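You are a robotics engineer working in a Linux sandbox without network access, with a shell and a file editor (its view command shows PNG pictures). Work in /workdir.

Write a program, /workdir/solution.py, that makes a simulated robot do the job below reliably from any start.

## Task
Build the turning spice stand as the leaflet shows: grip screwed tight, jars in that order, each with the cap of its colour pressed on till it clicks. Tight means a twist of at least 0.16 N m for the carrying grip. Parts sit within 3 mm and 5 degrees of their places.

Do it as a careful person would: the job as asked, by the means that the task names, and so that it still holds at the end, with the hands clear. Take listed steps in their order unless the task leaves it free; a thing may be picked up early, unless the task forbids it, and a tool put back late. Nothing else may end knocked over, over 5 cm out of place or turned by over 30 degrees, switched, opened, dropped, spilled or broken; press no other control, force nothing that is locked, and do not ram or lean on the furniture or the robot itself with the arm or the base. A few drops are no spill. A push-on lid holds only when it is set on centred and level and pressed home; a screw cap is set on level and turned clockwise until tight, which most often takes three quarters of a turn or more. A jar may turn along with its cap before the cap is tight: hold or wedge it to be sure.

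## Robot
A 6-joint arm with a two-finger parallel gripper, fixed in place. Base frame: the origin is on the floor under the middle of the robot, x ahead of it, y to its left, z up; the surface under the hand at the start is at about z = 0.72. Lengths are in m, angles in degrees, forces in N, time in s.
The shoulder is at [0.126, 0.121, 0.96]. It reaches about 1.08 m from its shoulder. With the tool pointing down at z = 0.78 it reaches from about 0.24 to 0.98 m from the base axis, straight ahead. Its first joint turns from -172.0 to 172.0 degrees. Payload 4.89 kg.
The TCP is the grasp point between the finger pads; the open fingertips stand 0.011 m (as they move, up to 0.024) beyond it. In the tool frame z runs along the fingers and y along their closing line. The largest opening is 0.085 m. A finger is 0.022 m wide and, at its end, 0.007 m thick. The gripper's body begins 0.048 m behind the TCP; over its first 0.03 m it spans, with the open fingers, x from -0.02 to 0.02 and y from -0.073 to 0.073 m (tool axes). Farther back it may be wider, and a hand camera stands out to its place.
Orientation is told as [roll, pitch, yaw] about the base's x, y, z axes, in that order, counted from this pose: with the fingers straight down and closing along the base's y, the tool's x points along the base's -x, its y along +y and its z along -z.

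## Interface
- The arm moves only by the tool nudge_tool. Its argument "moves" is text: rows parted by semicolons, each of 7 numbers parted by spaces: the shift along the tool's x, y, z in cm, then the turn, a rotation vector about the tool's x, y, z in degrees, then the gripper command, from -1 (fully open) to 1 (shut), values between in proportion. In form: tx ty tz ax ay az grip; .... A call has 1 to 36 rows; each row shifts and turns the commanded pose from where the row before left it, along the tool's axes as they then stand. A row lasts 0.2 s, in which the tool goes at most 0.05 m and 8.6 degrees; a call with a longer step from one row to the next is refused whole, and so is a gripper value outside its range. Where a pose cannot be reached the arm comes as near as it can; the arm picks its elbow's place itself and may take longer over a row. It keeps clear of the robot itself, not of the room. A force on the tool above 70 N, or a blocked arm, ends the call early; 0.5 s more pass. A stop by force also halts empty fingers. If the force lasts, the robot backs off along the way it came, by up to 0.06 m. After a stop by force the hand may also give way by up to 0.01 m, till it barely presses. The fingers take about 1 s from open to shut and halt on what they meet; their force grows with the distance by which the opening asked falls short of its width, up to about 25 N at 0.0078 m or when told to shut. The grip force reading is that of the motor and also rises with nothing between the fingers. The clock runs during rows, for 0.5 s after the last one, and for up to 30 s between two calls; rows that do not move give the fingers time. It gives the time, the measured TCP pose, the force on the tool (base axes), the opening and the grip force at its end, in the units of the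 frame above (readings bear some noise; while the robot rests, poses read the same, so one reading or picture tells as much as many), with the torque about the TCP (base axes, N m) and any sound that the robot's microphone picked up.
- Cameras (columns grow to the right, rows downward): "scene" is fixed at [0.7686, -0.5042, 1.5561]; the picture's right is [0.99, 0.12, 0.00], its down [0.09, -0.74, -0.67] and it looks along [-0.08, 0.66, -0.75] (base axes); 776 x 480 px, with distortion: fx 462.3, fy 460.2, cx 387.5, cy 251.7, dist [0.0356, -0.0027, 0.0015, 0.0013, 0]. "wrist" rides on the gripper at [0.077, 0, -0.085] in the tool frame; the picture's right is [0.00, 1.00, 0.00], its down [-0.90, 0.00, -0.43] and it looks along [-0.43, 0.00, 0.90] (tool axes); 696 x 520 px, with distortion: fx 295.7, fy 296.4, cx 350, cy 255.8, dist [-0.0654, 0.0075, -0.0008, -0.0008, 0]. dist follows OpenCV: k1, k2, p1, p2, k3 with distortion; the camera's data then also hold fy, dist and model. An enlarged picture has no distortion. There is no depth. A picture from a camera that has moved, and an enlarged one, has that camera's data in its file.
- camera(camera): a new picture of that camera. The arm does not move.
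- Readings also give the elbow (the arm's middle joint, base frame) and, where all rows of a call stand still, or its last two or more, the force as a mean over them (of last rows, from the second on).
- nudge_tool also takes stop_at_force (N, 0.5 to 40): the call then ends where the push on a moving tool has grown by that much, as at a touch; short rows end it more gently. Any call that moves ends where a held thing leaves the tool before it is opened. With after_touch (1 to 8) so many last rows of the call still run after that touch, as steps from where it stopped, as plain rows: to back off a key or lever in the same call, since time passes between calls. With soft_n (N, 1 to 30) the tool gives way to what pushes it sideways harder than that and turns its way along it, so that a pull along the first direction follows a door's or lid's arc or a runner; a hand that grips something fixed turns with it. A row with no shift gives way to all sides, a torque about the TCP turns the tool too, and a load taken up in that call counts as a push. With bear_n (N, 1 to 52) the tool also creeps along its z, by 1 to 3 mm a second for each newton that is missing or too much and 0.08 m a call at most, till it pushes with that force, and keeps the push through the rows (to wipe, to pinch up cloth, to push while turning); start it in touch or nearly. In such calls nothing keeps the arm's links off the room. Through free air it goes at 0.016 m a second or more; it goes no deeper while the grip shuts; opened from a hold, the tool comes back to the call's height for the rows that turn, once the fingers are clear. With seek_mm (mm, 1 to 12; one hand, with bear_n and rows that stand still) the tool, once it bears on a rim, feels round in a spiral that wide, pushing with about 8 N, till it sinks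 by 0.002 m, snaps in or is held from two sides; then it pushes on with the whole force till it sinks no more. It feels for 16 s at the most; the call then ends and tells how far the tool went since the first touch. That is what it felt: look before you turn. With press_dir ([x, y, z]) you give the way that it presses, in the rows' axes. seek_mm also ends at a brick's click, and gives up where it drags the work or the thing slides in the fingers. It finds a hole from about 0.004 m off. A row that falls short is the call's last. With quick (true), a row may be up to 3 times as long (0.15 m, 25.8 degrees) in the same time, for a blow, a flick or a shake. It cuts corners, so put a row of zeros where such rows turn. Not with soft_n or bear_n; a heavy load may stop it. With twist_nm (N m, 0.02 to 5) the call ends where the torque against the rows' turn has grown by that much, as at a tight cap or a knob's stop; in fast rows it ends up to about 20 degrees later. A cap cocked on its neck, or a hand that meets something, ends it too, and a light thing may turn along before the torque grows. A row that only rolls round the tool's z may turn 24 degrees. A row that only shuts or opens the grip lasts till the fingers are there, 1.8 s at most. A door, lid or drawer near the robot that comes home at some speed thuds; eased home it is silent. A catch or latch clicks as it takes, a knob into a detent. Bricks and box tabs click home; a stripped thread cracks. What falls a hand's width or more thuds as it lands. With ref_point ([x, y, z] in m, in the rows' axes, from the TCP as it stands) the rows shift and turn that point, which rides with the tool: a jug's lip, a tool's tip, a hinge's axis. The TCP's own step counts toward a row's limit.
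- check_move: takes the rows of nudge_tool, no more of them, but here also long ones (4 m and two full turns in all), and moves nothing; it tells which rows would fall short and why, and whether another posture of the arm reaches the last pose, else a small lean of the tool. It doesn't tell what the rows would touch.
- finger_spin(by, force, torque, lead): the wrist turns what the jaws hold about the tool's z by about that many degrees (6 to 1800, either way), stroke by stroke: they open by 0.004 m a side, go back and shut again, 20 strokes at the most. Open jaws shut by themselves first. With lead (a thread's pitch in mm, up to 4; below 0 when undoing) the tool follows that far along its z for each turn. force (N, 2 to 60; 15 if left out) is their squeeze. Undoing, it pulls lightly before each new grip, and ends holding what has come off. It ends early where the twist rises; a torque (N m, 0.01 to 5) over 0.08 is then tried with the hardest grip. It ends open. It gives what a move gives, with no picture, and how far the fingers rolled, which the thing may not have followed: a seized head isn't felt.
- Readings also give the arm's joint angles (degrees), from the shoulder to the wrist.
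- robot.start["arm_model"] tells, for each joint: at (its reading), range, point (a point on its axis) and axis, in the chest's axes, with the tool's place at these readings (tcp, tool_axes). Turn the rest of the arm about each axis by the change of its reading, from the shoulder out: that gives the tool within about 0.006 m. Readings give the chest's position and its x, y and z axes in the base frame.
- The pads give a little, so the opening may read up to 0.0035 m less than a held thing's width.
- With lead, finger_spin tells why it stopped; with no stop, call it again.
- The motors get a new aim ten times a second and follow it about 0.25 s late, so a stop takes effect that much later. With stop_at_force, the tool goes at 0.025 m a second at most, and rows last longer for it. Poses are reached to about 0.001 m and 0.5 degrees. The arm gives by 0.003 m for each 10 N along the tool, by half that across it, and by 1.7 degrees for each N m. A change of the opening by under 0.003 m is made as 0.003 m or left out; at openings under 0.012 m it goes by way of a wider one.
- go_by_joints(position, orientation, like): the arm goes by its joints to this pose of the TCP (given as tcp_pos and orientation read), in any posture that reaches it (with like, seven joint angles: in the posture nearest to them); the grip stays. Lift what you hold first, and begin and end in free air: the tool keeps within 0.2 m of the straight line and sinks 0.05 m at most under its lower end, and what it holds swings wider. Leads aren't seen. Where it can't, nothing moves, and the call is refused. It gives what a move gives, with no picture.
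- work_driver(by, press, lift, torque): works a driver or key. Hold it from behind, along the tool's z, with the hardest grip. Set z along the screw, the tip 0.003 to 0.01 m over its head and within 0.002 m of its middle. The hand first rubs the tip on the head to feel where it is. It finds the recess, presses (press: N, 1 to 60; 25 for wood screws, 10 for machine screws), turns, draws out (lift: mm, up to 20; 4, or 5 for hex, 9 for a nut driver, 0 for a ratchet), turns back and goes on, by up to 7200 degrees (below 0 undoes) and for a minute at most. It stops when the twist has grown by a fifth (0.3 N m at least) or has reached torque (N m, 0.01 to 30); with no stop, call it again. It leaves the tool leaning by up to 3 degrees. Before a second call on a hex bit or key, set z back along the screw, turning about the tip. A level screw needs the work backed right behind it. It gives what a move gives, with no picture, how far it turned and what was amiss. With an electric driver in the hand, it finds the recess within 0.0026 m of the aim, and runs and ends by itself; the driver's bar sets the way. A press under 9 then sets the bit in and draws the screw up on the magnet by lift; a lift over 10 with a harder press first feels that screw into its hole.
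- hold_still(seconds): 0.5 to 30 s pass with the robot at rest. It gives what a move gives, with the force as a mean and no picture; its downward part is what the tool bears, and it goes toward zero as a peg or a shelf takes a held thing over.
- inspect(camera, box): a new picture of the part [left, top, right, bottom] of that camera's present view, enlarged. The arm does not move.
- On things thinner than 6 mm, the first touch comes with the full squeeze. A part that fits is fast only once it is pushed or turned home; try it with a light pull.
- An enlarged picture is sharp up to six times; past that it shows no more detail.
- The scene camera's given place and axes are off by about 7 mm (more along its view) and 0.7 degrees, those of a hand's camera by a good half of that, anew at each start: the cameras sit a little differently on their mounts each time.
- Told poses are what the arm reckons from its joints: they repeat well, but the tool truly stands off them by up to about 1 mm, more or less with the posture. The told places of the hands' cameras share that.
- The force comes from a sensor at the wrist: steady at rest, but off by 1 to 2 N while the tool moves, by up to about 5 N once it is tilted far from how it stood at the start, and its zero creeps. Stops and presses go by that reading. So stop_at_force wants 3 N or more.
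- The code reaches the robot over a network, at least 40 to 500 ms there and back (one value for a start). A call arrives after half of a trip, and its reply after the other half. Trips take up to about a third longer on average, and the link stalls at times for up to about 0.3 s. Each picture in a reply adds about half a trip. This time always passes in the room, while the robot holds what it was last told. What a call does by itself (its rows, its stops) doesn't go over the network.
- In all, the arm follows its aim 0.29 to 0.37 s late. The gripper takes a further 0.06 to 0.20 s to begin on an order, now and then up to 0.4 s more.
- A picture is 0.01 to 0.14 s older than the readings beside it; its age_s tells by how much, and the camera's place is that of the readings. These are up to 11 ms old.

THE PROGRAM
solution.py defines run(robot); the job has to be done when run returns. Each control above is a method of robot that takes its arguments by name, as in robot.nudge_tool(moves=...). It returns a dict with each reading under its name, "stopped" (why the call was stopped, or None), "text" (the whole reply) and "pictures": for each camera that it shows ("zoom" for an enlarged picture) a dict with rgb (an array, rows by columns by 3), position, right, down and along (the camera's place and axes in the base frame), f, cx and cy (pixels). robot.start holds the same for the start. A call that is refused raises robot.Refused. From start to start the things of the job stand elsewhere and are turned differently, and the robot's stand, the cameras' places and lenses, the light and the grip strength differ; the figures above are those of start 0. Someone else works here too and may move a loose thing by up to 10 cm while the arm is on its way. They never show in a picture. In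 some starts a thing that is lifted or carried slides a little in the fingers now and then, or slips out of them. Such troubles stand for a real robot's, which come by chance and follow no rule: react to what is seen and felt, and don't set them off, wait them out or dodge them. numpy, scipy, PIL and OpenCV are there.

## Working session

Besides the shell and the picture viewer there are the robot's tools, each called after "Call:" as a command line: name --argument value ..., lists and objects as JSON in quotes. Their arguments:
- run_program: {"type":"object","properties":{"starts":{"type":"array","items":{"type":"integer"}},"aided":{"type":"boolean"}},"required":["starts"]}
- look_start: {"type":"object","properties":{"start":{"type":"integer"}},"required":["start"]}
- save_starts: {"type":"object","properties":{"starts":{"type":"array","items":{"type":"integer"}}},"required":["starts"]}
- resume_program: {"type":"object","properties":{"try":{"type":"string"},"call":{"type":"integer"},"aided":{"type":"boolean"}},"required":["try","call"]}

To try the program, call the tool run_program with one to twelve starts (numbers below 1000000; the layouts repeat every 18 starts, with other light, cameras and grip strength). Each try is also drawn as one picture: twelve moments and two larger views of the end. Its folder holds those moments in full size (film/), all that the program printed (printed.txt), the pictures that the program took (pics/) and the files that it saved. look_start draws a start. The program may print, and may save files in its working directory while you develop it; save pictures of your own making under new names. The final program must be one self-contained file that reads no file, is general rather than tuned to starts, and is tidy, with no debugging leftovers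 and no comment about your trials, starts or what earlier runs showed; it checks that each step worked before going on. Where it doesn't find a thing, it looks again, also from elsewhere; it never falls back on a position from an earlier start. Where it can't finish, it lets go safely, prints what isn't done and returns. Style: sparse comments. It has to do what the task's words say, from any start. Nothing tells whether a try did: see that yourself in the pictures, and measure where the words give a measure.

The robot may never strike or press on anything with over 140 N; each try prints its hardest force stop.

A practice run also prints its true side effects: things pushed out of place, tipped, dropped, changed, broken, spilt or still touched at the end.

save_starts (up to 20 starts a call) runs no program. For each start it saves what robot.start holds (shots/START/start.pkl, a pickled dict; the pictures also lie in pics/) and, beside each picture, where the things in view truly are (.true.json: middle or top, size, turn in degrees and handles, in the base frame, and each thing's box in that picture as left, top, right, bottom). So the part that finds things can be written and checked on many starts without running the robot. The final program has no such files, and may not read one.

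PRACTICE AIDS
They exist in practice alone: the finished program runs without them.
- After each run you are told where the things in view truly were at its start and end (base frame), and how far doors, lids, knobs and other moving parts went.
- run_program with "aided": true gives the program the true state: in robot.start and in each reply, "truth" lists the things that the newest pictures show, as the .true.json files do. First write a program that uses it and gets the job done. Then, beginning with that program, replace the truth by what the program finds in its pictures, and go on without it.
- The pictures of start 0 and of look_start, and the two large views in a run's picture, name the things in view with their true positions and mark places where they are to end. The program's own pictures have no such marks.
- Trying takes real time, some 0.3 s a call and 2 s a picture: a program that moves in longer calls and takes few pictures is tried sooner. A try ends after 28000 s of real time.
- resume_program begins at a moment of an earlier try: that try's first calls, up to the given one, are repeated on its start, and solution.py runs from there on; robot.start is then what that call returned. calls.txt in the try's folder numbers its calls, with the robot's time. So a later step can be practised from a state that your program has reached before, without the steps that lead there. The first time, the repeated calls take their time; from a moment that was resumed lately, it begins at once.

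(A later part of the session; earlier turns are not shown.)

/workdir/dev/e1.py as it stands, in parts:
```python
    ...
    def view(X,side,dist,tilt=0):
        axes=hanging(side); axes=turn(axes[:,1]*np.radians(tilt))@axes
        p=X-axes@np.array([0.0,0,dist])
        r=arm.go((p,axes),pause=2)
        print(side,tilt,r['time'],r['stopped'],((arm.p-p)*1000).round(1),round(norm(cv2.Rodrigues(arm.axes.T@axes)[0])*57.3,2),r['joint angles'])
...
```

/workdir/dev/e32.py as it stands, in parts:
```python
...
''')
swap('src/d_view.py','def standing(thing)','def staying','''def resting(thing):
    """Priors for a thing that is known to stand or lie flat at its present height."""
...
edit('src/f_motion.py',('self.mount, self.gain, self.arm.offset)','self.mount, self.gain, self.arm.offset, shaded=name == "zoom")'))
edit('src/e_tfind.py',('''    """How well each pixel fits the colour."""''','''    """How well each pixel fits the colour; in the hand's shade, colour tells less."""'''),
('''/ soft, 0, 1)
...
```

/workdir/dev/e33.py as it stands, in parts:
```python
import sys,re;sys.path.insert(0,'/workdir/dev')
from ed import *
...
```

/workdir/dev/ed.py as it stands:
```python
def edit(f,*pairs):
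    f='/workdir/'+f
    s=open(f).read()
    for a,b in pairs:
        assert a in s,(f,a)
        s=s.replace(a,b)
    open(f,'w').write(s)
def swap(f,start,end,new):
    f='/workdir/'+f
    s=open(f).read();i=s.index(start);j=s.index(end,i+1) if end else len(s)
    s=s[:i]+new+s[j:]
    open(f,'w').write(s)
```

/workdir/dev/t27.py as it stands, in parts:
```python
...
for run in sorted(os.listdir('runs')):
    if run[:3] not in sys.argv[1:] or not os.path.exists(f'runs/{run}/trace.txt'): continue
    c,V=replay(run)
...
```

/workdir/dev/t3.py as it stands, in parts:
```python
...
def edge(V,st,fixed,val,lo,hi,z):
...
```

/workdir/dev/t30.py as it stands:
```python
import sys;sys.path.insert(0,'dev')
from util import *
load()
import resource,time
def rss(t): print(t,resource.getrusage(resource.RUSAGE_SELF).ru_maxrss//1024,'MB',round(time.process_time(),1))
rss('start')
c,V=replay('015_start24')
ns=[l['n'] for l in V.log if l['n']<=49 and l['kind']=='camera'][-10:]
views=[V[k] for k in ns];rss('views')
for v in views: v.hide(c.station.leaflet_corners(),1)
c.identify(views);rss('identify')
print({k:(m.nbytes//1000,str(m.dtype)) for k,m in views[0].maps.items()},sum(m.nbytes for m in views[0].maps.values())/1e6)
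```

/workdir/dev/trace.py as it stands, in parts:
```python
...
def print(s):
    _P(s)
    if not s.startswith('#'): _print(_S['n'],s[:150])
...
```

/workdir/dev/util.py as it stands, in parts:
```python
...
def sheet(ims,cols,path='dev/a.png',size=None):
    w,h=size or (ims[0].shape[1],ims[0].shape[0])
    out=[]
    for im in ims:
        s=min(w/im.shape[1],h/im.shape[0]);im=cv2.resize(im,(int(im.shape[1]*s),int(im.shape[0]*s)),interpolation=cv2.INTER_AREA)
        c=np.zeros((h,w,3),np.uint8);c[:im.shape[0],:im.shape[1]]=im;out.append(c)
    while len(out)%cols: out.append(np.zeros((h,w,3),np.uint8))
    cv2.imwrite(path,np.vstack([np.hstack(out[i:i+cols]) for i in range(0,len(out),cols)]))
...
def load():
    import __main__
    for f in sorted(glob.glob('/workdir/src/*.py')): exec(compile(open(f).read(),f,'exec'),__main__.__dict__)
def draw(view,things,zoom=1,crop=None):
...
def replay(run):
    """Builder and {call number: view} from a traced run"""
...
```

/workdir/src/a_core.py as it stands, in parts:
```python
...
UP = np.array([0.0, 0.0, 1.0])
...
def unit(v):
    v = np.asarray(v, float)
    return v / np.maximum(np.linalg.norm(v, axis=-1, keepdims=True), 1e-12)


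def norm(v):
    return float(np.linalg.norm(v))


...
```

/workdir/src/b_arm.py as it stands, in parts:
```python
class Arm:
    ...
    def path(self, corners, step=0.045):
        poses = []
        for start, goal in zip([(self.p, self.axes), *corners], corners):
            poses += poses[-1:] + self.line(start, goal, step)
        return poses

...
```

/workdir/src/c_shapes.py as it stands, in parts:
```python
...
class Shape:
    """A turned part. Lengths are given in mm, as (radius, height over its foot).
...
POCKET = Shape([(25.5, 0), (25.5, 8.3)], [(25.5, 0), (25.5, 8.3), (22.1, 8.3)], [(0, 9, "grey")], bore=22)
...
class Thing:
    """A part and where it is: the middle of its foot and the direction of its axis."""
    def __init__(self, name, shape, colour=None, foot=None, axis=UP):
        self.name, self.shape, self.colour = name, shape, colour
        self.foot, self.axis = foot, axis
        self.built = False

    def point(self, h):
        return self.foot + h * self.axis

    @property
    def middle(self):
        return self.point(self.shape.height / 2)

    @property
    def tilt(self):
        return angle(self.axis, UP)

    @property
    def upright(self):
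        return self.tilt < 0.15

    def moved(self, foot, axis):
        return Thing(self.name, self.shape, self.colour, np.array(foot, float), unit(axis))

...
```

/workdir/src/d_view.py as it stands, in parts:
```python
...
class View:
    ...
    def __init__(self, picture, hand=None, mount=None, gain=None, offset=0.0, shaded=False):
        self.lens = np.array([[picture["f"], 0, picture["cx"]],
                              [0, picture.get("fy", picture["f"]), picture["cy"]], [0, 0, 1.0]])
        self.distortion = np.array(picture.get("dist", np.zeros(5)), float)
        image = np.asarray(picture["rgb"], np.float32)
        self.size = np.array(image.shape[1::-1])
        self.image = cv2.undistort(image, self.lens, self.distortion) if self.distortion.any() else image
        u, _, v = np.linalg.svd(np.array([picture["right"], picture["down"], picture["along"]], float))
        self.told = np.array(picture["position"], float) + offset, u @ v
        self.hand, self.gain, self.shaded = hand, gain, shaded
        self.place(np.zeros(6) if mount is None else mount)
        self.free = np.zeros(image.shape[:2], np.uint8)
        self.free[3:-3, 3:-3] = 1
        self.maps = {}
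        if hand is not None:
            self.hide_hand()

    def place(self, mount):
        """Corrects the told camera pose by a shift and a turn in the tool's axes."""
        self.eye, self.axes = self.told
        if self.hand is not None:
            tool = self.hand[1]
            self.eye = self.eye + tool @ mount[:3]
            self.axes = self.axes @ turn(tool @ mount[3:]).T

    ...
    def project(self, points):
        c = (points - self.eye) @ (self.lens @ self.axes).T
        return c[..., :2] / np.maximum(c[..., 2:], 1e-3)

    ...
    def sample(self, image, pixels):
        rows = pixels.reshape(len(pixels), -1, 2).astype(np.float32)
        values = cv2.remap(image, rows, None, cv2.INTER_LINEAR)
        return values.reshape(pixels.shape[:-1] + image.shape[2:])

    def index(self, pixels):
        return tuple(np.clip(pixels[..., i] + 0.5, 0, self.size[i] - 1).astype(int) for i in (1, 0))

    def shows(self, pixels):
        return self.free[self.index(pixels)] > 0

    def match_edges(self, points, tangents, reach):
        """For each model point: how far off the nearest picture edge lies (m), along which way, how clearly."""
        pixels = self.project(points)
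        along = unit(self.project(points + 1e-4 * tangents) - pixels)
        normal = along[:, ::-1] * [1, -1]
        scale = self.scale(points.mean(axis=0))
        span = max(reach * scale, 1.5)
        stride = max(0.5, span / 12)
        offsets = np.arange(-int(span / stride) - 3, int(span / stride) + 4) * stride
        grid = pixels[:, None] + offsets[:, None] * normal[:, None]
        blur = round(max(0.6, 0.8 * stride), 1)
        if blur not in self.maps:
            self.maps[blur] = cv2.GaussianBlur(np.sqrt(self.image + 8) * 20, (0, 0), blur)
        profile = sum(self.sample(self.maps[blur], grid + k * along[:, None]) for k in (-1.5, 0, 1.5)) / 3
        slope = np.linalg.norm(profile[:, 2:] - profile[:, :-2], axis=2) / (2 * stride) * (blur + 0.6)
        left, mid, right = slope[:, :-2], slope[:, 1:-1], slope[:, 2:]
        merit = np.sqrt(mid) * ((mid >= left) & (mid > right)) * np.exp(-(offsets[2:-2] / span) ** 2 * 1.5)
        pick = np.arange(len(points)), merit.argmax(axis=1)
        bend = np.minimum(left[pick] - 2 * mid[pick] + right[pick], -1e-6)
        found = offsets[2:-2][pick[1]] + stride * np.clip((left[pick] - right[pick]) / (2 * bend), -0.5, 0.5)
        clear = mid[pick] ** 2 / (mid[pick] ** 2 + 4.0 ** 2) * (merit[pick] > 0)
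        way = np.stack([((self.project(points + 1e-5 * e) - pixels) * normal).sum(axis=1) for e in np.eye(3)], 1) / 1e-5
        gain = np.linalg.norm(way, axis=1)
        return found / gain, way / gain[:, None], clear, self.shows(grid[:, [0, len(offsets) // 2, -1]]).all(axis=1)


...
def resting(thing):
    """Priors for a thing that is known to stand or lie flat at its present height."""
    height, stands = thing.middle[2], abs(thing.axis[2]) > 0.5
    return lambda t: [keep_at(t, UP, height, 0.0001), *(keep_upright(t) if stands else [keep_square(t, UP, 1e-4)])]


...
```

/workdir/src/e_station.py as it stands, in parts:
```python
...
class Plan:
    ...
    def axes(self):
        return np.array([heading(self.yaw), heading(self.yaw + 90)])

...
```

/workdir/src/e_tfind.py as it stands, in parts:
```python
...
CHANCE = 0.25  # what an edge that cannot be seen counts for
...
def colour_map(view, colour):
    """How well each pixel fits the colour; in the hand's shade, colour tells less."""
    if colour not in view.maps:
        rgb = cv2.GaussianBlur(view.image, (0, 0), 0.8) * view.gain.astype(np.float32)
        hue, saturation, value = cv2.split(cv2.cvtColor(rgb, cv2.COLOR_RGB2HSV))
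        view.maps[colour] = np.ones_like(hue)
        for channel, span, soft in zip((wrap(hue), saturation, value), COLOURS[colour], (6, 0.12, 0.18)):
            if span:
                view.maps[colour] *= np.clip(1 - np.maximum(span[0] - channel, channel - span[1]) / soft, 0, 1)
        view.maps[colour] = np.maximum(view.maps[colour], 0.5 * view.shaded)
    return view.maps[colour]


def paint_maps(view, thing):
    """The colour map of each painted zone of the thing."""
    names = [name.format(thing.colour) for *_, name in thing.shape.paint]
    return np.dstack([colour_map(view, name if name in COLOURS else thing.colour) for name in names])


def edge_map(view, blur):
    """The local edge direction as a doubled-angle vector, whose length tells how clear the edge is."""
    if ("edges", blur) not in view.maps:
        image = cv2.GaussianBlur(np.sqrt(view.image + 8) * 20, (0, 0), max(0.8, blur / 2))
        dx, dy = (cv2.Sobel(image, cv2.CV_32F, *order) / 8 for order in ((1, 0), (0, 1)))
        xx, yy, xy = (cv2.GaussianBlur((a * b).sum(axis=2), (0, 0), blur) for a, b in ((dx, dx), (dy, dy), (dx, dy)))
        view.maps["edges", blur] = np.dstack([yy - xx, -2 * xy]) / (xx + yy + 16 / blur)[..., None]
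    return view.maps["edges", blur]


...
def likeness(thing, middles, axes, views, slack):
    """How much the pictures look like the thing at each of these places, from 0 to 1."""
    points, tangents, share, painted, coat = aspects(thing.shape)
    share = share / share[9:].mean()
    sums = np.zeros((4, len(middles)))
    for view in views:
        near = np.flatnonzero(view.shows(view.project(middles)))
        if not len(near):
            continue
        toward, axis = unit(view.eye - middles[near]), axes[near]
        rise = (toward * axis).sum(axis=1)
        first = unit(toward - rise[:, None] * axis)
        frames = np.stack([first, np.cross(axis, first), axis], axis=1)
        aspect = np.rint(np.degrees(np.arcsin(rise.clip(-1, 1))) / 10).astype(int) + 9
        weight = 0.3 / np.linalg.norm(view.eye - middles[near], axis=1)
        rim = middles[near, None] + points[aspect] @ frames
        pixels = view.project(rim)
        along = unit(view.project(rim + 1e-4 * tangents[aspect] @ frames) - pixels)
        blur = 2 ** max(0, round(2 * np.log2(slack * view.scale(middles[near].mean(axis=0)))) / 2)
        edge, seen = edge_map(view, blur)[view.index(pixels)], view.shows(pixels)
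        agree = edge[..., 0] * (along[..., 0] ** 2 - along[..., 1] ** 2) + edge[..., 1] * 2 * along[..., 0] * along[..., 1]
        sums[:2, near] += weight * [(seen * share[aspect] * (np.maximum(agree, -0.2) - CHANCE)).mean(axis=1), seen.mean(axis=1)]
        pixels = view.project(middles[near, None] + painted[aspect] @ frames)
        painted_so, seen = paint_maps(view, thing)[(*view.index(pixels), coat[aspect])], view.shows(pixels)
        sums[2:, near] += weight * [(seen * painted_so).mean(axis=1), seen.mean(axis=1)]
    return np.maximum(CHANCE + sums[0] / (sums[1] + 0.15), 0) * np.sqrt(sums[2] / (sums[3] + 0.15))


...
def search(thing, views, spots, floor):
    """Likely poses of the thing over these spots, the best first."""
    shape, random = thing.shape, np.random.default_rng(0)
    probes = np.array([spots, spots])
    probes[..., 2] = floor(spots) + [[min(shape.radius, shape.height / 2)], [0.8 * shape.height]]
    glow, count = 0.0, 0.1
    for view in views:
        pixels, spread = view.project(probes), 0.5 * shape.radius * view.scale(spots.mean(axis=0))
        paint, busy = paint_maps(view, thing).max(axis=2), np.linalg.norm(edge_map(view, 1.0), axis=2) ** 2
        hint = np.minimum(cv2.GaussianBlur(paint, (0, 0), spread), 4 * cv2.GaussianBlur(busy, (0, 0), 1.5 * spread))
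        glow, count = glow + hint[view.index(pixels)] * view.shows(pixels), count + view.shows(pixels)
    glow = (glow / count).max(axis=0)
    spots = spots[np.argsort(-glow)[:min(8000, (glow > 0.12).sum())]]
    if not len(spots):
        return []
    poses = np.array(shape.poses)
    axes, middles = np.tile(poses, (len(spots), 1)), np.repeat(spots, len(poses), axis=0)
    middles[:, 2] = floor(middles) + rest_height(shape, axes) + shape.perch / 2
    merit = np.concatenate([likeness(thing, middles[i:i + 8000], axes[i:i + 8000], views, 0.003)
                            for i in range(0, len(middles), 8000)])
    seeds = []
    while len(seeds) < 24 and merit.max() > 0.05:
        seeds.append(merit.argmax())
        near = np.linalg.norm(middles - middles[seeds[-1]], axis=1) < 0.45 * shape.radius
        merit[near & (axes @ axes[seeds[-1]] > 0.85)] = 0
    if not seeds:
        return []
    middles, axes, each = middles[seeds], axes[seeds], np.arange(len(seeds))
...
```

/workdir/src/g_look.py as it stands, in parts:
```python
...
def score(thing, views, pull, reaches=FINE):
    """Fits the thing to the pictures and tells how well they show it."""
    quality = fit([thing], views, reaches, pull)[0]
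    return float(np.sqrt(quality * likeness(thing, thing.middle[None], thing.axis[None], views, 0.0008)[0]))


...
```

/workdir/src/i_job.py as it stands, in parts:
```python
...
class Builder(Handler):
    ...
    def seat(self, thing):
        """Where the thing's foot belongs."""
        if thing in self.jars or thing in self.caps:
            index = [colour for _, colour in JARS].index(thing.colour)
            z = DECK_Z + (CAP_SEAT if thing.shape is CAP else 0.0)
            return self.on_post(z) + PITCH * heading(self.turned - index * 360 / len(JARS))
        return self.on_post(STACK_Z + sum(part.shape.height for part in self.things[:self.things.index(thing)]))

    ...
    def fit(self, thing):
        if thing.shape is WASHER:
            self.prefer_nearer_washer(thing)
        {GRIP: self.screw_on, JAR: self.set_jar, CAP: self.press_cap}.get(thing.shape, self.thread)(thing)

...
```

```bash
cd /workdir && cat > dev/e.py <<'EOF'
import sys;sys.path.insert(0,'/workdir/dev')
from ed import *
edit('src/d_view.py',
('''        image = np.asarray(picture["rgb"], np.float32)
        self.size = np.array(image.shape[1::-1])
        self.image = cv2.undistort(image, self.lens, self.distortion) if self.distortion.any() else image
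''','''        rgb = np.ascontiguousarray(picture["rgb"], np.uint8)
        self.size = np.array(rgb.shape[1::-1])
        self.rgb = cv2.undistort(rgb, self.lens, distortion) if distortion.any() else rgb
'''),
('        self.distortion = np.array(','        distortion = np.array('),
('np.zeros(image.shape[:2], np.uint8)','np.zeros(rgb.shape[:2], np.uint8)'),
('''    def place(self, mount):''','''    @property
    def image(self):
        return self.rgb.astype(np.float32)

    def place(self, mount):'''),
('''            self.maps[blur] = cv2.GaussianBlur(np.sqrt(self.image + 8) * 20, (0, 0), blur)
        profile = sum(self.sample(self.maps[blur], grid + k * along[:, None]) for k in (-1.5, 0, 1.5)) / 3
''','''            self.maps[blur] = cv2.GaussianBlur(np.sqrt(self.image + 8) * 2000, (0, 0), blur).astype(np.uint16)
        profile = sum(self.sample(self.maps[blur], grid + k * along[:, None]) / 300 for k in (-1.5, 0, 1.5))
'''))
edit('src/e_tfind.py',
('"""How well each pixel fits the colour; in the hand\'s shade, colour tells less."""','"""How well each pixel fits the colour, in per cent; in the hand\'s shade, colour tells less."""'),
('''        view.maps[colour] = np.ones_like(hue)
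''','''        fits = np.ones_like(hue)
'''),
('''                view.maps[colour] *= np.clip''','''                fits *= np.clip'''),
('''np.maximum(view.maps[colour], 0.5 * view.shaded)''','''np.rint(100 * np.maximum(fits, 0.5 * view.shaded)).astype(np.uint8)'''),
('whose length tells how clear the edge is."""','whose length is the edge\'s clarity in per cent."""'),
('''        view.maps["edges", blur] = np.dstack([yy - xx, -2 * xy]) / (xx + yy + 16 / blur)[..., None]
''','''        vectors = np.dstack([yy - xx, -2 * xy]) / (xx + yy + 16 / blur)[..., None]
        view.maps["edges", blur] = np.rint(100 * vectors).astype(np.int8)
'''),
('''        edge, seen = edge_map(view, blur)[view.index(pixels)], view.shows(pixels)
        agree = edge[..., 0] * (along[..., 0] ** 2 - along[..., 1] ** 2) + edge[..., 1] * 2 * along[..., 0] * along[..., 1]
        sums[:2, near] += weight * [(seen * share[aspect] * (np.maximum(agree, -0.2) - CHANCE)).mean(axis=1), seen.mean(axis=1)]
''','''        edge, seen = edge_map(view, blur)[view.index(pixels)] / 100, view.shows(pixels)
        agree = np.maximum(edge[..., 0] * (u * u - v * v) + edge[..., 1] * 2 * u * v, -0.2)
        sums[:2, near] += weight * [(seen * share[aspect] * (agree - CHANCE)).mean(axis=1), seen.mean(axis=1)]
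'''),
('''        along = unit(view.project(rim + 1e-4 * tangents[aspect] @ frames) - pixels)
''','''        u, v = unit(view.project(rim + 1e-4 * tangents[aspect] @ frames) - pixels).transpose(2, 0, 1)
'''),
('''        painted_so, seen = paint_maps(view, thing)[(*view.index(pixels), coat[aspect])], view.shows(pixels)
        sums[2:, near] += weight * [(seen * painted_so).mean(axis=1), seen.mean(axis=1)]
''','''        fits, seen = paint_maps(view, thing)[(*view.index(pixels), coat[aspect])] / 100, view.shows(pixels)
        sums[2:, near] += weight * [(seen * fits).mean(axis=1), seen.mean(axis=1)]
'''),
('''paint_maps(view, thing).max(axis=2), np.linalg.norm(edge_map(view, 1.0), axis=2) ** 2''','''paint_maps(view, thing).max(axis=2) / 100, ((edge_map(view, 1.0) / 100) ** 2).sum(axis=2)'''),
('''middles[i:i + 8000], axes[i:i + 8000], views, 0.003)
                            for i in range(0, len(middles), 8000)])''','''middles[i:i + 1500], axes[i:i + 1500], views, 0.003)
                            for i in range(0, len(middles), 1500)])'''))
EOF
python3 dev/e.py; grep -n "distortion" src/*.py; OMP_NUM_THREADS=1 python3 dev/t30.py; cat src/b_hand.py src/b_arm.py src/a_core.py
```

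```text
src/d_view.py:6:    """A picture without distortion. `hand` is the tool's pose and opening if it rides on the hand."""
src/d_view.py:11:        distortion = np.array(picture.get("dist", np.zeros(5)), float)
src/d_view.py:14:        self.rgb = cv2.undistort(rgb, self.lens, distortion) if distortion.any() else rgb
start 92 MB 0.3
views 116 MB 0.5
identify 271 MB 49.4
{'grey': (361, 'uint8'), ('edges', 1.0): (723, 'int8'), ('edges', 2.8284271247461903): (723, 'int8'), ('edges', 2.0): (723, 'int8'), ('edges', 1.4142135623730951): (723, 'int8'), 0.6: (2171, 'uint16'), 'steel': (361, 'uint8'), 'brass': (361, 'uint8'), 'brown': (361, 'uint8'), 'blue': (361, 'uint8'), 'orange': (361, 'uint8'), 'green': (361, 'uint8'), 'yellow': (361, 'uint8'), 'red': (361, 'uint8'), 'black': (361, 'uint8'), 'white label': (361, 'uint8'), 'white': (361, 'uint8')} 9.40992


def bar(start, end, thickness, xs, spacing):
    """Points on the four long edges and the ends of a bar that lies in the tool's y-z plane."""
    start, end = np.array(start), np.array(end)
    side = unit(end - start)[::-1] * [1, -1] * thickness / 2

    def steps(low, high, length):
        return np.linspace(low, high, int(np.ceil(length / spacing)) + 1)

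    s, t, x = np.meshgrid(steps(0, 1, norm(end - start)), steps(-1, 1, thickness), steps(*xs, xs[1] - xs[0]))
    outer = (s % 1 == 0) | (np.abs(t) == 1) | (x == xs[0]) | (x == xs[1])
    return np.column_stack([x[outer], start + s[outer, None] * (end - start) + t[outer, None] * side])


@functools.lru_cache(maxsize=None)
def hand_parts(millimetres):
    """The hand at this opening as convex clouds of points in the tool's frame; the pads come first."""
    half, tip = millimetres / 2000, finger_reach(millimetres / 1000)
    joint, heel = (half + 0.0085, tip - 0.0445), (half + 0.0255, tip - 0.051)
    crank = (0.051 + 0.27 * half, -0.069 - 0.5 * half)
    finger = [bar((half + 0.0037, tip), (half + 0.0037, tip - 0.038), 0.0074, (-0.011, 0.011), 0.0075),
              bar((half + 0.0098, tip - 0.006), (half + 0.0098, tip - 0.038), 0.005, (-0.008, 0.008), 0.011),
              bar((half + 0.002, tip - 0.043), (heel[0] + 0.005, heel[1]), 0.014, (-0.0135, 0.0135), 0.015),
              bar(heel, crank, 0.013, (-0.0135, 0.0135), 0.015),
              bar((joint[0] + 0.003, joint[1] + 0.004), (0.0127, -0.075), 0.013, (-0.0195, 0.0195), 0.02)]
    body = [bar((0, -0.049), (0, -0.075), 0.05, (-0.019, 0.019), 0.013),
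            bar((0, -0.072), (0, -0.1), 0.13, (-0.015, 0.015), 0.03),
            bar((0, -0.072), (0, -0.115), 0.044, (-0.062, -0.03), 0.022),
            bar((0, -0.079), (0, -0.118), 0.032, (0.063, 0.104), 0.02)]
    t, z = np.meshgrid(np.radians(np.arange(0, 360, 24)), np.linspace(-0.072, -0.19, 7))
    barrel = np.column_stack([0.039 * np.cos(t.ravel()), 0.041 * np.sin(t.ravel()), z.ravel()])
    return [part * [1, sign, 1] for part in finger for sign in (1, -1)] + body + [barrel]


def hand_points(opening):
    return np.vstack(hand_parts(round(opening * 1000)))


class Arm:
    """Moves the hand and keeps the latest readings."""

    def __init__(self, robot):
        self.robot = robot
        self.model = Kinematics(robot.start)
        self.offset = np.zeros(3)
        self.opening = MAX_OPENING
        self.note(robot.start)

    def note(self, reply):
        self.reply = reply
        self.p = np.array(reply["tcp_pos"], float) + self.offset
        self.axes = Rotation.from_euler("xyz", reply["orientation"], degrees=True).as_matrix() @ FINGERS_DOWN
        self.width = reply["gripper_width"]
        return reply

    def rows(self, poses):
        grip = 1 - 2 * np.clip(self.opening, 0, MAX_OPENING) / MAX_OPENING
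        rows = []
        for (p0, a0), (p1, a1) in zip([(self.p, self.axes)] + poses, poses):
            spin = Rotation.from_matrix(a0.T @ a1).as_rotvec(degrees=True)
            rows.append(" ".join(f"{v:.4f}" for v in (*a0.T @ (p1 - p0) * 100, *spin, grip)))
        return "; ".join(rows)

    def send(self, poses, pause=0, **options):
        """Runs through the poses, one row each, and then stands for `pause` rows."""
        poses = poses + [poses[-1] if poses else (self.p, self.axes)] * pause
        for first in range(0, len(poses), MAX_ROWS):
            if self.note(self.robot.nudge_tool(moves=self.rows(poses[first:first + MAX_ROWS]), **options))["stopped"]:
                break
        return self.reply

    def line(self, start, goal, step):
        """Poses along a straight line, with the roll taking the way that its joint allows."""
        (p0, a0), (p1, a1) = start, goal
        ends = [self.model.joints(*pose, margin=-1.0) for pose in (start, goal)]
        if ends[0] is None or ends[1] is None:
            raise Trouble("a pose is out of reach")
        tip = Rotation.from_matrix(swing(a0[:, 2], a1[:, 2])).as_rotvec() * (angle(a0[:, 2], a1[:, 2]) > 1e-3)
        count = max(1, int(np.ceil(norm(p1 - p0) / step)))
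        while True:
            poses = []
            for s in np.arange(1, count + 1) / count:
                p = p0 + s * (p1 - p0)
                found = self.model.solve(p, turn(s * tip) @ a0[:, 2])
                if found is None:
                    raise Trouble("the way leads out of reach")
                roll = np.radians(ends[0][5] + s * (ends[1][5] - ends[0][5]))
                poses.append((p, found[1] @ turn(UP * roll)))
            frames = [a0] + [frame for _, frame in poses]
            worst = max(norm(cv2.Rodrigues(a.T @ b)[0]) for a, b in zip(frames, frames[1:]))
            if worst < np.radians(8.0):
                return poses
            count = int(count * worst / np.radians(7.8)) + 1

    def path(self, corners, step=0.045):
        poses = []
        for start, goal in zip([(self.p, self.axes), *corners], corners):
            poses += poses[-1:] + self.line(start, goal, step)
        return poses

    def can_follow(self, corners):
        poses = self.path(corners)
        try:
            reply = self.robot.check_move(moves=self.rows(poses[::-(len(poses) // MAX_ROWS + 1)][::-1]))
        except self.robot.Refused:
            return False
        return "short" not in reply["text"]

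    def go(self, *corners, step=0.045, pause=0, **options):
        return self.send(self.path(corners, step), pause, **options)

    def set_opening(self, width):
        self.opening = width
        return self.send([], 1)

    def roll_to(self, p, axes):
        """How far the last joint has to turn for this pose, or None where that is out of reach."""
        here, there = self.model.joints(self.p, self.axes, margin=-1.0), self.model.joints(p, axes)
        if there is None:
            return None
        return 0.0 if here is None else abs(there[5] - here[5])
"""Builds the turning spice stand: bearing, turntable, collar, grip, jars and caps."""
import collections
import contextlib
import functools
import itertools

import cv2
import numpy as np
from scipy.optimize import linear_sum_assignment
from scipy.spatial.transform import Rotation

UP = np.array([0.0, 0.0, 1.0])
FINGERS_DOWN = np.diag([-1.0, 1.0, -1.0])
MAX_OPENING, MAX_ROWS = 0.085, 36


class Trouble(Exception):
    """A step did not work."""


# ---------------------------------------------------------------- geometry

def unit(v):
    v = np.asarray(v, float)
    return v / np.maximum(np.linalg.norm(v, axis=-1, keepdims=True), 1e-12)


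def norm(v):
    return float(np.linalg.norm(v))


def turn(vector):
    return cv2.Rodrigues(np.asarray(vector, float))[0]


def heading(degrees):
    return np.array([np.cos(np.radians(degrees)), np.sin(np.radians(degrees)), 0.0])


def bearing(v):
    return float(np.degrees(np.arctan2(v[1], v[0])))


def flat(v):
    return np.array([v[0], v[1], 0.0])


def at_height(p, z):
    return np.concatenate([p[..., :2], np.full_like(p[..., :1], z)], axis=-1)


def wrap(degrees):
    return (degrees + 180.0) % 360.0 - 180.0


def angle(a, b):
    return float(np.degrees(np.arccos(np.clip(unit(a) @ unit(b), -1, 1))))


def swing(a, b):
    """The smallest rotation that takes direction a to direction b."""
    axis = np.cross(a, b)
    if norm(axis) < 1e-9:
        axis = across(a)[0]
    return turn(unit(axis) * np.radians(angle(a, b)))


def across(axis):
    first = unit(np.cross(axis, UP if abs(axis[2]) < 0.8 else [1.0, 0.0, 0.0]))
    return first, np.cross(axis, first)


def tool_axes(z, x):
    z = unit(z)
    x = unit(x - z * (x @ z))
    return np.column_stack([x, np.cross(z, x), z])


def hanging(side):
    """Fingers straight down, the camera towards the heading `side`."""
    return tool_axes(-UP, heading(side))


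def finger_reach(width):
    """How far the fingertips stand beyond the TCP at this opening."""
    return float(np.sqrt(0.0571 ** 2 - (width / 2 - 0.0049) ** 2) - 0.0325)


# ---------------------------------------------------------------- arm

class Kinematics:
    """Closed-form model of the arm, with its lengths taken from the robot's own description."""

    def __init__(self, start):
        model = start["arm_model"]
        points = np.array(model["point"]) + start["chest position"]
        tcp = np.array(model["tcp"]) + start["chest position"]
        left, last = np.array(model["axis"][1]), np.array(model["axis"][6])

        def planar(v):
            return norm(v - left * (v @ left))

        self.origin = points[0]
        self.upper = planar(points[3] - points[1])
        self.fore = planar(points[4] - points[3])
        self.offset = (points[5] - points[0]) @ left
        self.link = abs((points[6] - points[5]) @ model["axis"][5])
        self.hand = (tcp - points[5]) @ last
        self.limits = np.array(model["range"])[[0, 1, 3, 4, 5, 6]]

    def solve(self, p, z):
        """Five joint angles, the tool's axes at zero roll and the arm's joints' places; or None."""
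        wrist = p - self.hand * z
        rel = wrist - self.origin
        radius = np.hypot(rel[0], rel[1])
        if radius < self.offset + 0.05:
            return None
        q1 = bearing(rel) - np.degrees(np.arcsin(self.offset / radius))
        out, left = heading(q1), heading(q1 + 90)
        link = unit(np.cross(left, z)) * -1.0
        knuckle = wrist - self.link * link
        u, h = (knuckle - self.origin) @ out, knuckle[2] - self.origin[2]
        bend = (u * u + h * h - self.upper ** 2 - self.fore ** 2) / (2 * self.upper * self.fore)
        if abs(bend) >= 1:
            return None
        q3 = np.arccos(bend)
        q2 = np.arctan2(u, h) - np.arctan2(self.fore * np.sin(q3), self.upper + self.fore * np.cos(q3))
        pitch = np.arctan2(link[2], link @ out)
        q5 = np.arccos(np.clip(z @ left, -1, 1))
        joints = np.array([q1, *np.degrees([q2, q3, q2 + q3 + pitch, q5])])
        elbow = self.origin + self.upper * (np.sin(q2) * out + np.cos(q2) * UP)
        return joints, tool_axes(z, -link), (elbow, knuckle - self.offset * left, knuckle, wrist)

    def joints(self, p, axes, margin=4.0):
        """All six joint angles for a pose, or None where it is out of reach."""
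        found = self.solve(p, axes[:, 2])
        if found is None:
            return None
        zero = found[1]
        q = np.append(found[0], np.degrees(np.arctan2(axes[:, 0] @ zero[:, 1], axes[:, 0] @ zero[:, 0])))
        inside = (q > self.limits[:, 0] + margin) & (q < self.limits[:, 1] - margin)
        return q if inside.all() and q[2] > 2 * margin else None

    @staticmethod
    def self_clearance(q):
        """Roughly how far the arm is from leaning back on the robot's body or folding on to itself."""
        lean = q[1] - np.interp(q[0], (20, 30, 55, 85), (-25, -14, -14, 2))
        return 0.4 * np.radians(min(lean, 156 - q[2], 144 - q[4]))
```

```bash
cd /workdir && grep -n -B9 -A12 "turntable has turned" runs/015_start28/trace.txt | cut -c1-230; cat > dev/margins.py <<'EOF'
import sys,re,glob,collections,numpy as np
D=collections.defaultdict(list)
for r in sys.argv[1:]:
  for f in sorted(glob.glob(f'/workdir/runs/{r}_start*/trace.txt')):
    name=f.split('/')[-2];last=''
    for l in open(f):
        m=re.match(r"\[(\d+) \d+\] (\w+) (.*)",l)
        if not m: continue
        n,k,rest=m.groups();sc=re.search(r"score \[(.*?)\]",rest)
        t=re.match(r"\('([\w ]+)'",rest)
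        if t: last=t.group(1)
        if sc and k in('pick','aim_at','shown_in_place','seen_on_post'):
            D[k].append((float(sc.group(1).split(',')[-1]),name,n,last,'False' in rest or 'None' in rest))
        if k=='plan_grasp': D['grasp'].append((-float(re.search(r'cost (\d+)',rest).group(1)),name,n,rest[:24]))
        if k=='feel_in': D['feel_in'].append((0,name,n,last))
for k,v in D.items():
    v.sort();print(k,len(v));print('   ',[x for x in v[:9]])
EOF
python3 dev/margins.py 014 015
```

```text
199-[606 1280]     nudge_tool {'stop_at_force': 4} [0.0, -0.7, 3.6] z 0.8473 stopped in row 6: the force on the tool changed by as much a
200-[606 1280] lower (820.9, [0.3, 0.4, -7.1])
201-[607 1282]     nudge_tool {'bear_n': 20} [-1.4, 3.1, 18.5] z 0.8439 heard: snap
202-[612 1289] shown_in_place ('red cap', True, 'score [0.74]', [0.9, -0.1, -0.0], np.float64(-63.9), '')
203-[612 1289] fit DONE red cap
204-[621 1301] look_for ('black cap', 0.03, True, [148.3, -114.5], 15, '')
205-[621 1301] plan_grasp black cap cost 9 rest 0 tool 15 span 0.042 open 0.058
206-[627 1316] pick ('black cap', True, 'score [0.79]', '', 0.0421)
207-[630 1320] measure_held ('score [0.79, 0.79]', [0.3, 0.0, 29.3], [0.0, -0.0, -1.0], '')
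208:[631 1320] Trying again: the turntable has turned.
209-[634 1325] measure_held ('score [0.8, 0.57]', [0.4, 0.0, 29.3], [0.0, -0.0, -1.0], '')
210-[636 1331]     nudge_tool {'stop_at_force': 4} [-0.7, -0.5, 1.8] z 0.758 stopped in row 11: the force on the tool changed by as much 
211-[638 1334] set_aside 25
212-[641 1338] shown_in_place ('black cap', False, 'score [0.12]', [-0.4, -0.2, -0.0], np.float64(-64.0), '')
213-[644 1340] shown_in_place ('blue cap', True, 'score [0.67]', [0.8, -1.1, -0.0], np.float64(-64.1), '')
214-[644 1340] shown_in_place ('orange cap', True, 'score [0.68]', [0.2, 0.1, -0.0], np.float64(-64.1), '')
215-[644 1340] shown_in_place ('green cap', True, 'score [0.65]', [-0.8, -0.4, -0.0], np.float64(-64.1), '')
216-[644 1340] shown_in_place ('yellow cap', True, 'score [0.7]', [-0.7, 0.4, 0.0], np.float64(-64.1), '')
217-[644 1340] shown_in_place ('red cap', True, 'score [0.73]', [0.4, 0.1, -0.0], np.float64(-64.1), '')
218-[644 1340] shown_in_place ('pepper jar', False, 'score [0.2]', [-0.7, -0.1, 0.0], np.float64(-64.1), '')
219-[647 1344] shown_in_place ('pepper jar', False, 'score [0.24]', [0.5, 0.4, 0.0], np.float64(-64.1), '')
220-[647 1344] shown_in_place ('salt jar', True, 'score [0.55]', [-0.1, -1.3, -0.0], np.float64(-64.1), '')
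grasp 271
    [(-122.0, '015_start28', '264', 'ginger jar cost 122 rest'), (-104.0, '014_start23', '156', 'carrying grip cost 104 r'), (-98.0, '014_start22', '286', 'ginger jar cost 98 rest '), (-97.0, '014_start23', '274', 'toothpick jar cost 97 re'), (-96.0, '015_start27', '373', 'pepper jar cost 96 rest '), (-94.0, '014_start22', '231', 'ginger jar cost 94 rest '), (-83.0, '014_start21', '264', 'ginger jar cost 83 rest '), (-80.0, '014_start18', '146', 'carrying grip cost 80 re'), (-78.0, '014_start18', '334', 'pepper jar cost 78 rest ')]
pick 271
    [(0.0, '014_start19', '321', 'chilli jar', True), (0.0, '015_start28', '527', 'orange cap', True), (0.13, '014_start21', '104', 'turntable', True), (0.24, '014_start20', '251', 'carrying grip', True), (0.47, '014_start23', '314', 'toothpick jar', False), (0.54, '014_start23', '301', 'toothpick jar', False), (0.54, '015_start24', '199', 'carrying grip', False), (0.55, '014_start23', '280', 'toothpick jar', False), (0.56, '014_start19', '176', 'carrying grip', False)]
seen_on_post 62
    [(0.0, '014_start20', '78', 'ball ring', True), (0.03, '014_start23', '190', 'carrying grip', True), (0.45, '014_start20', '279', 'carrying grip', False), (0.49, '014_start19', '189', 'carrying grip', False), (0.5, '014_start21', '212', 'carrying grip', False), (0.5, '014_start23', '262', 'carrying grip', False), (0.5, '015_start24', '225', 'carrying grip', False), (0.51, '014_start21', '171', 'brass collar', False), (0.51, '015_start24', '84', 'ball ring', False)]
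aim_at 140
    [(0.56, '014_start21', '559', 'blue cap', False), (0.57, '014_start21', '588', 'orange cap', False), (0.59, '014_start23', '602', 'green cap', False), (0.59, '015_start24', '405', 'salt jar', False), (0.6, '014_start21', '637', 'yellow cap', False), (0.6, '014_start23', '582', 'orange cap', False), (0.61, '014_start20', '503', 'salt jar', False), (0.61, '015_start24', '511', 'yellow cap', False), (0.61, '015_start24', '530', 'red cap', False)]
shown_in_place 274
    [(0.0, '014_start20', '361', 'thyme jar', True), (0.0, '014_start21', '311', 'ginger jar', True), (0.0, '014_start22', '243', 'ginger jar', True), (0.0, '014_start23', '347', 'ginger jar', True), (0.0, '015_start27', '293', 'curry jar', True), (0.0, '015_start28', '377', 'chilli jar', True), (0.1, '014_start21', '487', 'salt jar', True), (0.12, '015_start28', '641', 'black cap', True), (0.13, '014_start22', '424', 'salt jar', True)]
feel_in 7
    [(0, '014_start19', '97', 'upper washer'), (0, '014_start20', '193', 'turntable'), (0, '014_start21', '424', 'curry jar'), (0, '014_start23', '700', 'white cap'), (0, '015_start24', '116', 'turntable'), (0, '015_start24', '97', 'upper washer'), (0, '015_start28', '114', 'turntable')]
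```

```bash
cd /workdir && sed -n 221,240p runs/015_start28/trace.txt | cut -c1-260; grep -n "pepper" runs/015_start28/trace.txt | cut -c1-170 | tail -12; cat > dev/t31.py <<'EOF'
import sys;sys.path.insert(0,'dev')
from util import *
load()
c,V=replay('015_start28');ims=[]
c.turned=-64.1
jar=c.jars[5];jar.foot=c.seat(jar)
ns=[l['n'] for l in V.log if 500<l['n']<=647]
print(ns)
for n in (ns[2],612,631,641,644,647):
    v=V[n];t=jar.moved(jar.foot,UP)
    print(n,v.kind,round(score(t,[v],resting(t)),2),fit([t],[v],[.0006],resting(t)),likeness(t,t.middle[None],UP[None],[v],.0008))
    ims.append(draw(v,[t],crop=.06))
sheet(ims,3,size=(420,420))
EOF
python3 dev/t31.py
```

```text
[679 1410] survey (np.float64(-44.6), [1.2, 4.0], ['pepper jar [90.8, -228.7] t0', 'black cap [-209.2, 60.2] t0', 'white cap [230.2, -155.6] t0'])
[679 1410] plan_grasp pepper jar cost 0 rest 0 tool 0 span 0.042 open 0.058
[685 1436] pick ('pepper jar', True, 'score [0.76]', '', 0.041)
[688 1444] measure_held ('score [0.73, 0.77]', [0.7, 0.0, 52.8], [0.0, -0.0, -1.0], '')
[689 1444] aim_at ('score [0.71]', [736.5, 385.4, 776.3])
[692 1452]     nudge_tool {'stop_at_force': 5} [-1.1, -0.8, 2.7] z 0.8212 stopped in row 6: the force on the tool changed by as much a
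[692 1452] lower (768.0, [-0.4, 0.1, -8.3])
[697 1458] shown_in_place ('pepper jar', True, 'score [0.65]', [0.4, 0.6, -0.0], np.float64(-64.1), '')
[697 1458] fit DONE pepper jar
[697 1458] plan_grasp black cap cost 1 rest 0 tool 0 span 0.042 open 0.058
[703 1470] pick ('black cap', True, 'score [0.74]', '', 0.0421)
[707 1482] measure_held ('score [0.75, 0.76]', [0.3, 0.0, 24.8], [-0.002, -0.0, -1.0], '')
[708 1482] aim_at ('score [0.8]', [736.8, 385.7, 828.0])
[711 1489]     nudge_tool {'stop_at_force': 4} [-1.1, -0.5, 2.7] z 0.8463 stopped in row 5: the force on the tool changed by as much a
[711 1489] lower (821.1, [0.9, 0.1, -6.9])
[712 1491]     nudge_tool {'bear_n': 20} [1.5, 1.4, 18.9] z 0.8434 heard: snap
[717 1498] shown_in_place ('black cap', True, 'score [0.65]', [-0.0, 0.9, -0.0], np.float64(-64.8), '')
[717 1498] fit DONE black cap
[717 1498] plan_grasp white cap cost 1 rest 0 tool 0 span 0.042 open 0.058
[723 1510] pick ('white cap', True, 'score [0.81]', '', 0.0418)
132:[439 970] plan_grasp pepper jar cost 31 rest 25 tool 20 span 0.042 open 0.058
133:[445 983] pick ('pepper jar', True, 'score [0.74]', '', 0.041)
137:[452 997] plan_grasp pepper jar cost 0 rest 0 tool 0 span 0.042 open 0.058
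138:[458 1007] pick ('pepper jar', True, 'score [0.79]', '', 0.0418)
141:[464 1020] shown_in_place ('pepper jar', True, 'score [0.32]', [0.2, -1.0, 0.0], np.float64(-61.7), '')
218:[644 1340] shown_in_place ('pepper jar', False, 'score [0.2]', [-0.7, -0.1, 0.0], np.float64(-64.1), '')
219:[647 1344] shown_in_place ('pepper jar', False, 'score [0.24]', [0.5, 0.4, 0.0], np.float64(-64.1), '')
221:[679 1410] survey (np.float64(-44.6), [1.2, 4.0], ['pepper jar [90.8, -228.7] t0', 'black cap [-209.2, 60.2] t0', 'white cap [230.2, -155.6] t0'])
222:[679 1410] plan_grasp pepper jar cost 0 rest 0 tool 0 span 0.042 open 0.058
223:[685 1436] pick ('pepper jar', True, 'score [0.76]', '', 0.041)
228:[697 1458] shown_in_place ('pepper jar', True, 'score [0.65]', [0.4, 0.6, -0.0], np.float64(-64.1), '')
229:[697 1458] fit DONE pepper jar
[507, 514, 515, 524, 527, 530, 533, 536, 539, 545, 546, 555, 558, 564, 565, 574, 577, 583, 584, 593, 596, 602, 603, 612, 615, 618, 621, 624, 630, 631, 634, 641, 644, 647]
515 inspect 0.0 [0.46596953] [0.]
612 camera 0.23 [0.37110709] [0.14466328]
631 inspect 0.25 [0.41084485] [0.15442122]
641 camera 0.19 [0.28447833] [0.12631359]
644 camera 0.2 [0.29899325] [0.13325732]
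647 camera 0.24 [0.30003199] [0.19883109]
```

View /workdir/dev/a.png

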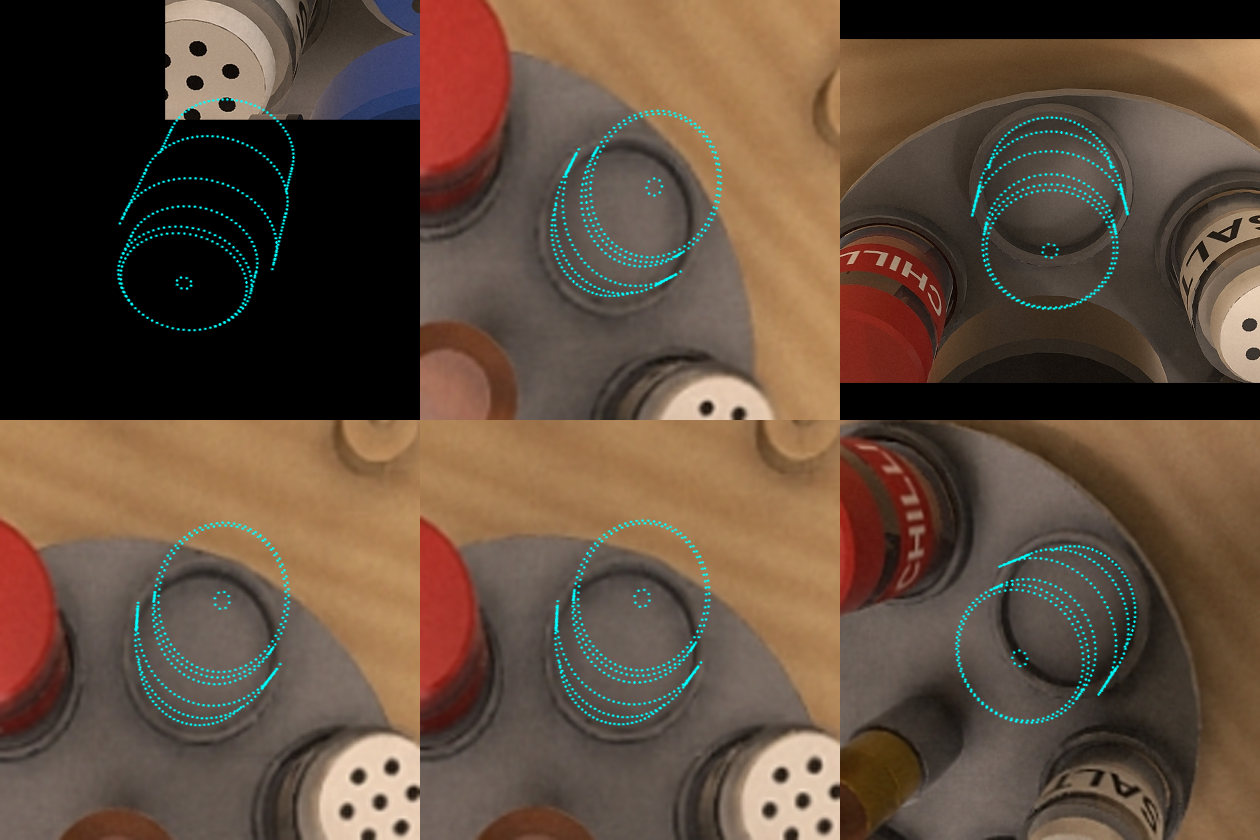

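```bash
cd /workdir && cat > dev/t32.py <<'EOF'
import sys,re;sys.path.insert(0,'dev')
from util import *
load()
R=[]
for run in sys.argv[2:]:
    c,V=replay(run);done=[]
    for l in open(f'runs/{run}/trace.txt'):
        m=re.match(r"\[(\d+) \d+\] shown_in_place \('([\w ]+)', True, 'score \[([\d.]+).*float64\(([-\d.]+)\)",l)
        if not m or float(m.group(3))<.4: continue
        n,name=int(m.group(1)),m.group(2);c.turned=float(m.group(4))
        if name in done: continue
        done.append(name);v=V[n]
        for j,k in zip(c.jars,c.caps):
            top=k if k.name in done else j if j.name in done else None
            def sc(t):
                s=t.moved(c.seat(t),UP);m=score(s,[v],resting(s));return m,norm(s.foot-c.seat(t))
            if top: R.append((run,n,top.name,True,*sc(top)))
            if top is not k: t=k if top else j;R.append((run,n,t.name,False,*sc(t)))
pickle.dump(R,open(sys.argv[1],'wb'))
EOF
export OMP_NUM_THREADS=1; python3 dev/t32.py dev/r1.pkl 014_start{18,19,20,21,22} & python3 dev/t32.py dev/r2.pkl 014_start23 015_start{24,25,27,28}; wait; python3 - <<'EOF'
import pickle,numpy as np
R=pickle.load(open('/workdir/dev/r1.pkl','rb'))+pickle.load(open('/workdir/dev/r2.pkl','rb'))
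for n in dict.fromkeys(r[2] for r in R):
    p=np.array([r[4:] for r in R if r[2]==n and r[3]]);q=np.array([r[4:] for r in R if r[2]==n and not r[3]]+[(0,0)])
    print(f'{n:14s} there',np.sort(p[:,0])[:3].round(2),'off',(p[:,1].max()*1000).round(1),' not',np.sort(q[:,0])[-3:].round(2))
EOF
```

```text
toothpick jar  there [0.4  0.45 0.46] off 1.8  not [0]
blue cap       there [0.47 0.49 0.52] off 2.0  not [0.34 0.35 0.35]
ginger jar     there [0.36 0.39 0.42] off 1.3  not [0.   0.41 0.52]
thyme jar      there [0.41 0.41 0.43] off 1.6  not [0. 0. 0.]
curry jar      there [0.34 0.37 0.4 ] off 2.0  not [0. 0. 0.]
chilli jar     there [0.37 0.4  0.44] off 1.6  not [0. 0. 0.]
pepper jar     there [0.43 0.44 0.44] off 1.2  not [0.33 0.36 0.37]
salt jar       there [0.37 0.39 0.4 ] off 1.6  not [0.46 0.47 0.47]
orange cap     there [0.52 0.53 0.56] off 1.8  not [0.38 0.39 0.39]
green cap      there [0.51 0.53 0.54] off 1.6  not [0.36 0.36 0.38]
yellow cap     there [0.54 0.57 0.57] off 1.7  not [0.36 0.37 0.39]
red cap        there [0.55 0.61 0.62] off 1.3  not [0.4  0.42 0.42]
black cap      there [0.59 0.63 0.63] off 1.4  not [0.44 0.45 0.47]
white cap      there [0.59 0.59 0.61] off 1.8  not [0.37 0.37 0.37]
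```

```bash
cd /workdir && cat > dev/t33.py <<'EOF'
import sys,re;sys.path.insert(0,'dev')
from util import *
load()
LID=Shape([(17,0),(17,7.5),(16,9)],[(17,7.7),(16,9),(1.9,9)],[(0,9,"{}")])
R=[]
for run in sys.argv[2:]:
    c,V=replay(run);done=[]
    for l in open(f'runs/{run}/trace.txt'):
        m=re.match(r"\[(\d+) \d+\] shown_in_place \('([\w ]+)', True, 'score \[([\d.]+).*float64\(([-\d.]+)\)",l)
        if not m or float(m.group(3))<.4: continue
        n,name=int(m.group(1)),m.group(2);c.turned=float(m.group(4))
        if name in done: continue
        done.append(name);v=V[n]
        for j,k in zip(c.jars,c.caps):
            state=2 if k.name in done else 1 if j.name in done else 0
            out=[]
            for t in (Thing('p',POCKET,foot=c.seat(j)),j.moved(c.seat(j),UP),Thing('l',LID,j.colour,foot=c.seat(j)+.051*UP),k.moved(c.seat(k),UP)):
                out.append(score(t,[v],resting(t)))
            R.append((run,n,j.colour,state,*out))
pickle.dump(R,open(sys.argv[1],'wb'))
EOF
export OMP_NUM_THREADS=1; python3 dev/t33.py dev/r1.pkl 014_start{18,19,20,21,22} & python3 dev/t33.py dev/r2.pkl 014_start23 015_start{24,25,27,28}; wait; cat > dev/t34.py <<'EOF'
import pickle,numpy as np
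R=pickle.load(open('/workdir/dev/r1.pkl','rb'))+pickle.load(open('/workdir/dev/r2.pkl','rb'))
f=lambda a:f'{a.min():5.2f}..{a.max():5.2f}'
for st in range(3):
  for n in dict.fromkeys(r[2] for r in R):
    p=np.array([r[4:] for r in R if r[2]==n and r[3]==st])
    if len(p): print(st,f'{n:7s}',len(p),'pocket',f(p[:,0]),'jar',f(p[:,1]),'lid',f(p[:,2]),'cap',f(p[:,3]),'| lid-pocket',f(p[:,2]-p[:,0]),'cap-lid',f(p[:,3]-p[:,2]))
EOF
python3 dev/t34.py
```

```text
Traceback (most recent call last):
  File "/workdir/dev/t33.py", line 18, in <module>
    out.append(score(t,[v],resting(t)))
               ~~~~~^^^^^^^^^^^^^^^^^^
  File "/workdir/src/g_look.py", line 17, in score
    return float(np.sqrt(quality * likeness(thing, thing.middle[None], thing.axis[None], views, 0.0008)[0]))
                                   ~~~~~~~~^^^^^^^^^^^^^^^^^^^^^^^^^^^^^^^^^^^^^^^^^^^^^^^^^^^^^^^^^^^^
  File "/workdir/src/e_tfind.py", line 85, in likeness
    points, tangents, share, painted, coat = aspects(thing.shape)
                                             ~~~~~~~^^^^^^^^^^^^^
  File "/workdir/src/e_tfind.py", line 78, in aspects
    crowd = np.exp(-np.linalg.norm(sight[some, None] - sight, axis=2) ** 2 / 0.002 ** 2).sum(axis=1)
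                                   ~~~~~^^^^^^^^^^^^
IndexError: index 0 is out of bounds for axis 0 with size 0
Traceback (most recent call last):
  File "/workdir/dev/t33.py", line 18, in <module>
    out.append(score(t,[v],resting(t)))
               ~~~~~^^^^^^^^^^^^^^^^^^
  File "/workdir/src/g_look.py", line 17, in score
    return float(np.sqrt(quality * likeness(thing, thing.middle[None], thing.axis[None], views, 0.0008)[0]))
                                   ~~~~~~~~^^^^^^^^^^^^^^^^^^^^^^^^^^^^^^^^^^^^^^^^^^^^^^^^^^^^^^^^^^^^
  File "/workdir/src/e_tfind.py", line 85, in likeness
    points, tangents, share, painted, coat = aspects(thing.shape)
                                             ~~~~~~~^^^^^^^^^^^^^
  File "/workdir/src/e_tfind.py", line 78, in aspects
    crowd = np.exp(-np.linalg.norm(sight[some, None] - sight, axis=2) ** 2 / 0.002 ** 2).sum(axis=1)
                                   ~~~~~^^^^^^^^^^^^
IndexError: index 0 is out of bounds for axis 0 with size 0
Traceback (most recent call last):
  File "/workdir/dev/t34.py", line 7, in <module>
    if len(p): print(st,f'{n:7s}',len(p),'pocket',f(p[:,0]),'jar',f(p[:,1]),'lid',f(p[:,2]),'cap',f(p[:,3]),'| lid-pocket',f(p[:,2]-p[:,0]),'cap-lid',f(p[:,3]-p[:,2]))
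                                                                                    ~^^^^^
IndexError: index 2 is out of bounds for axis 1 with size 2
```

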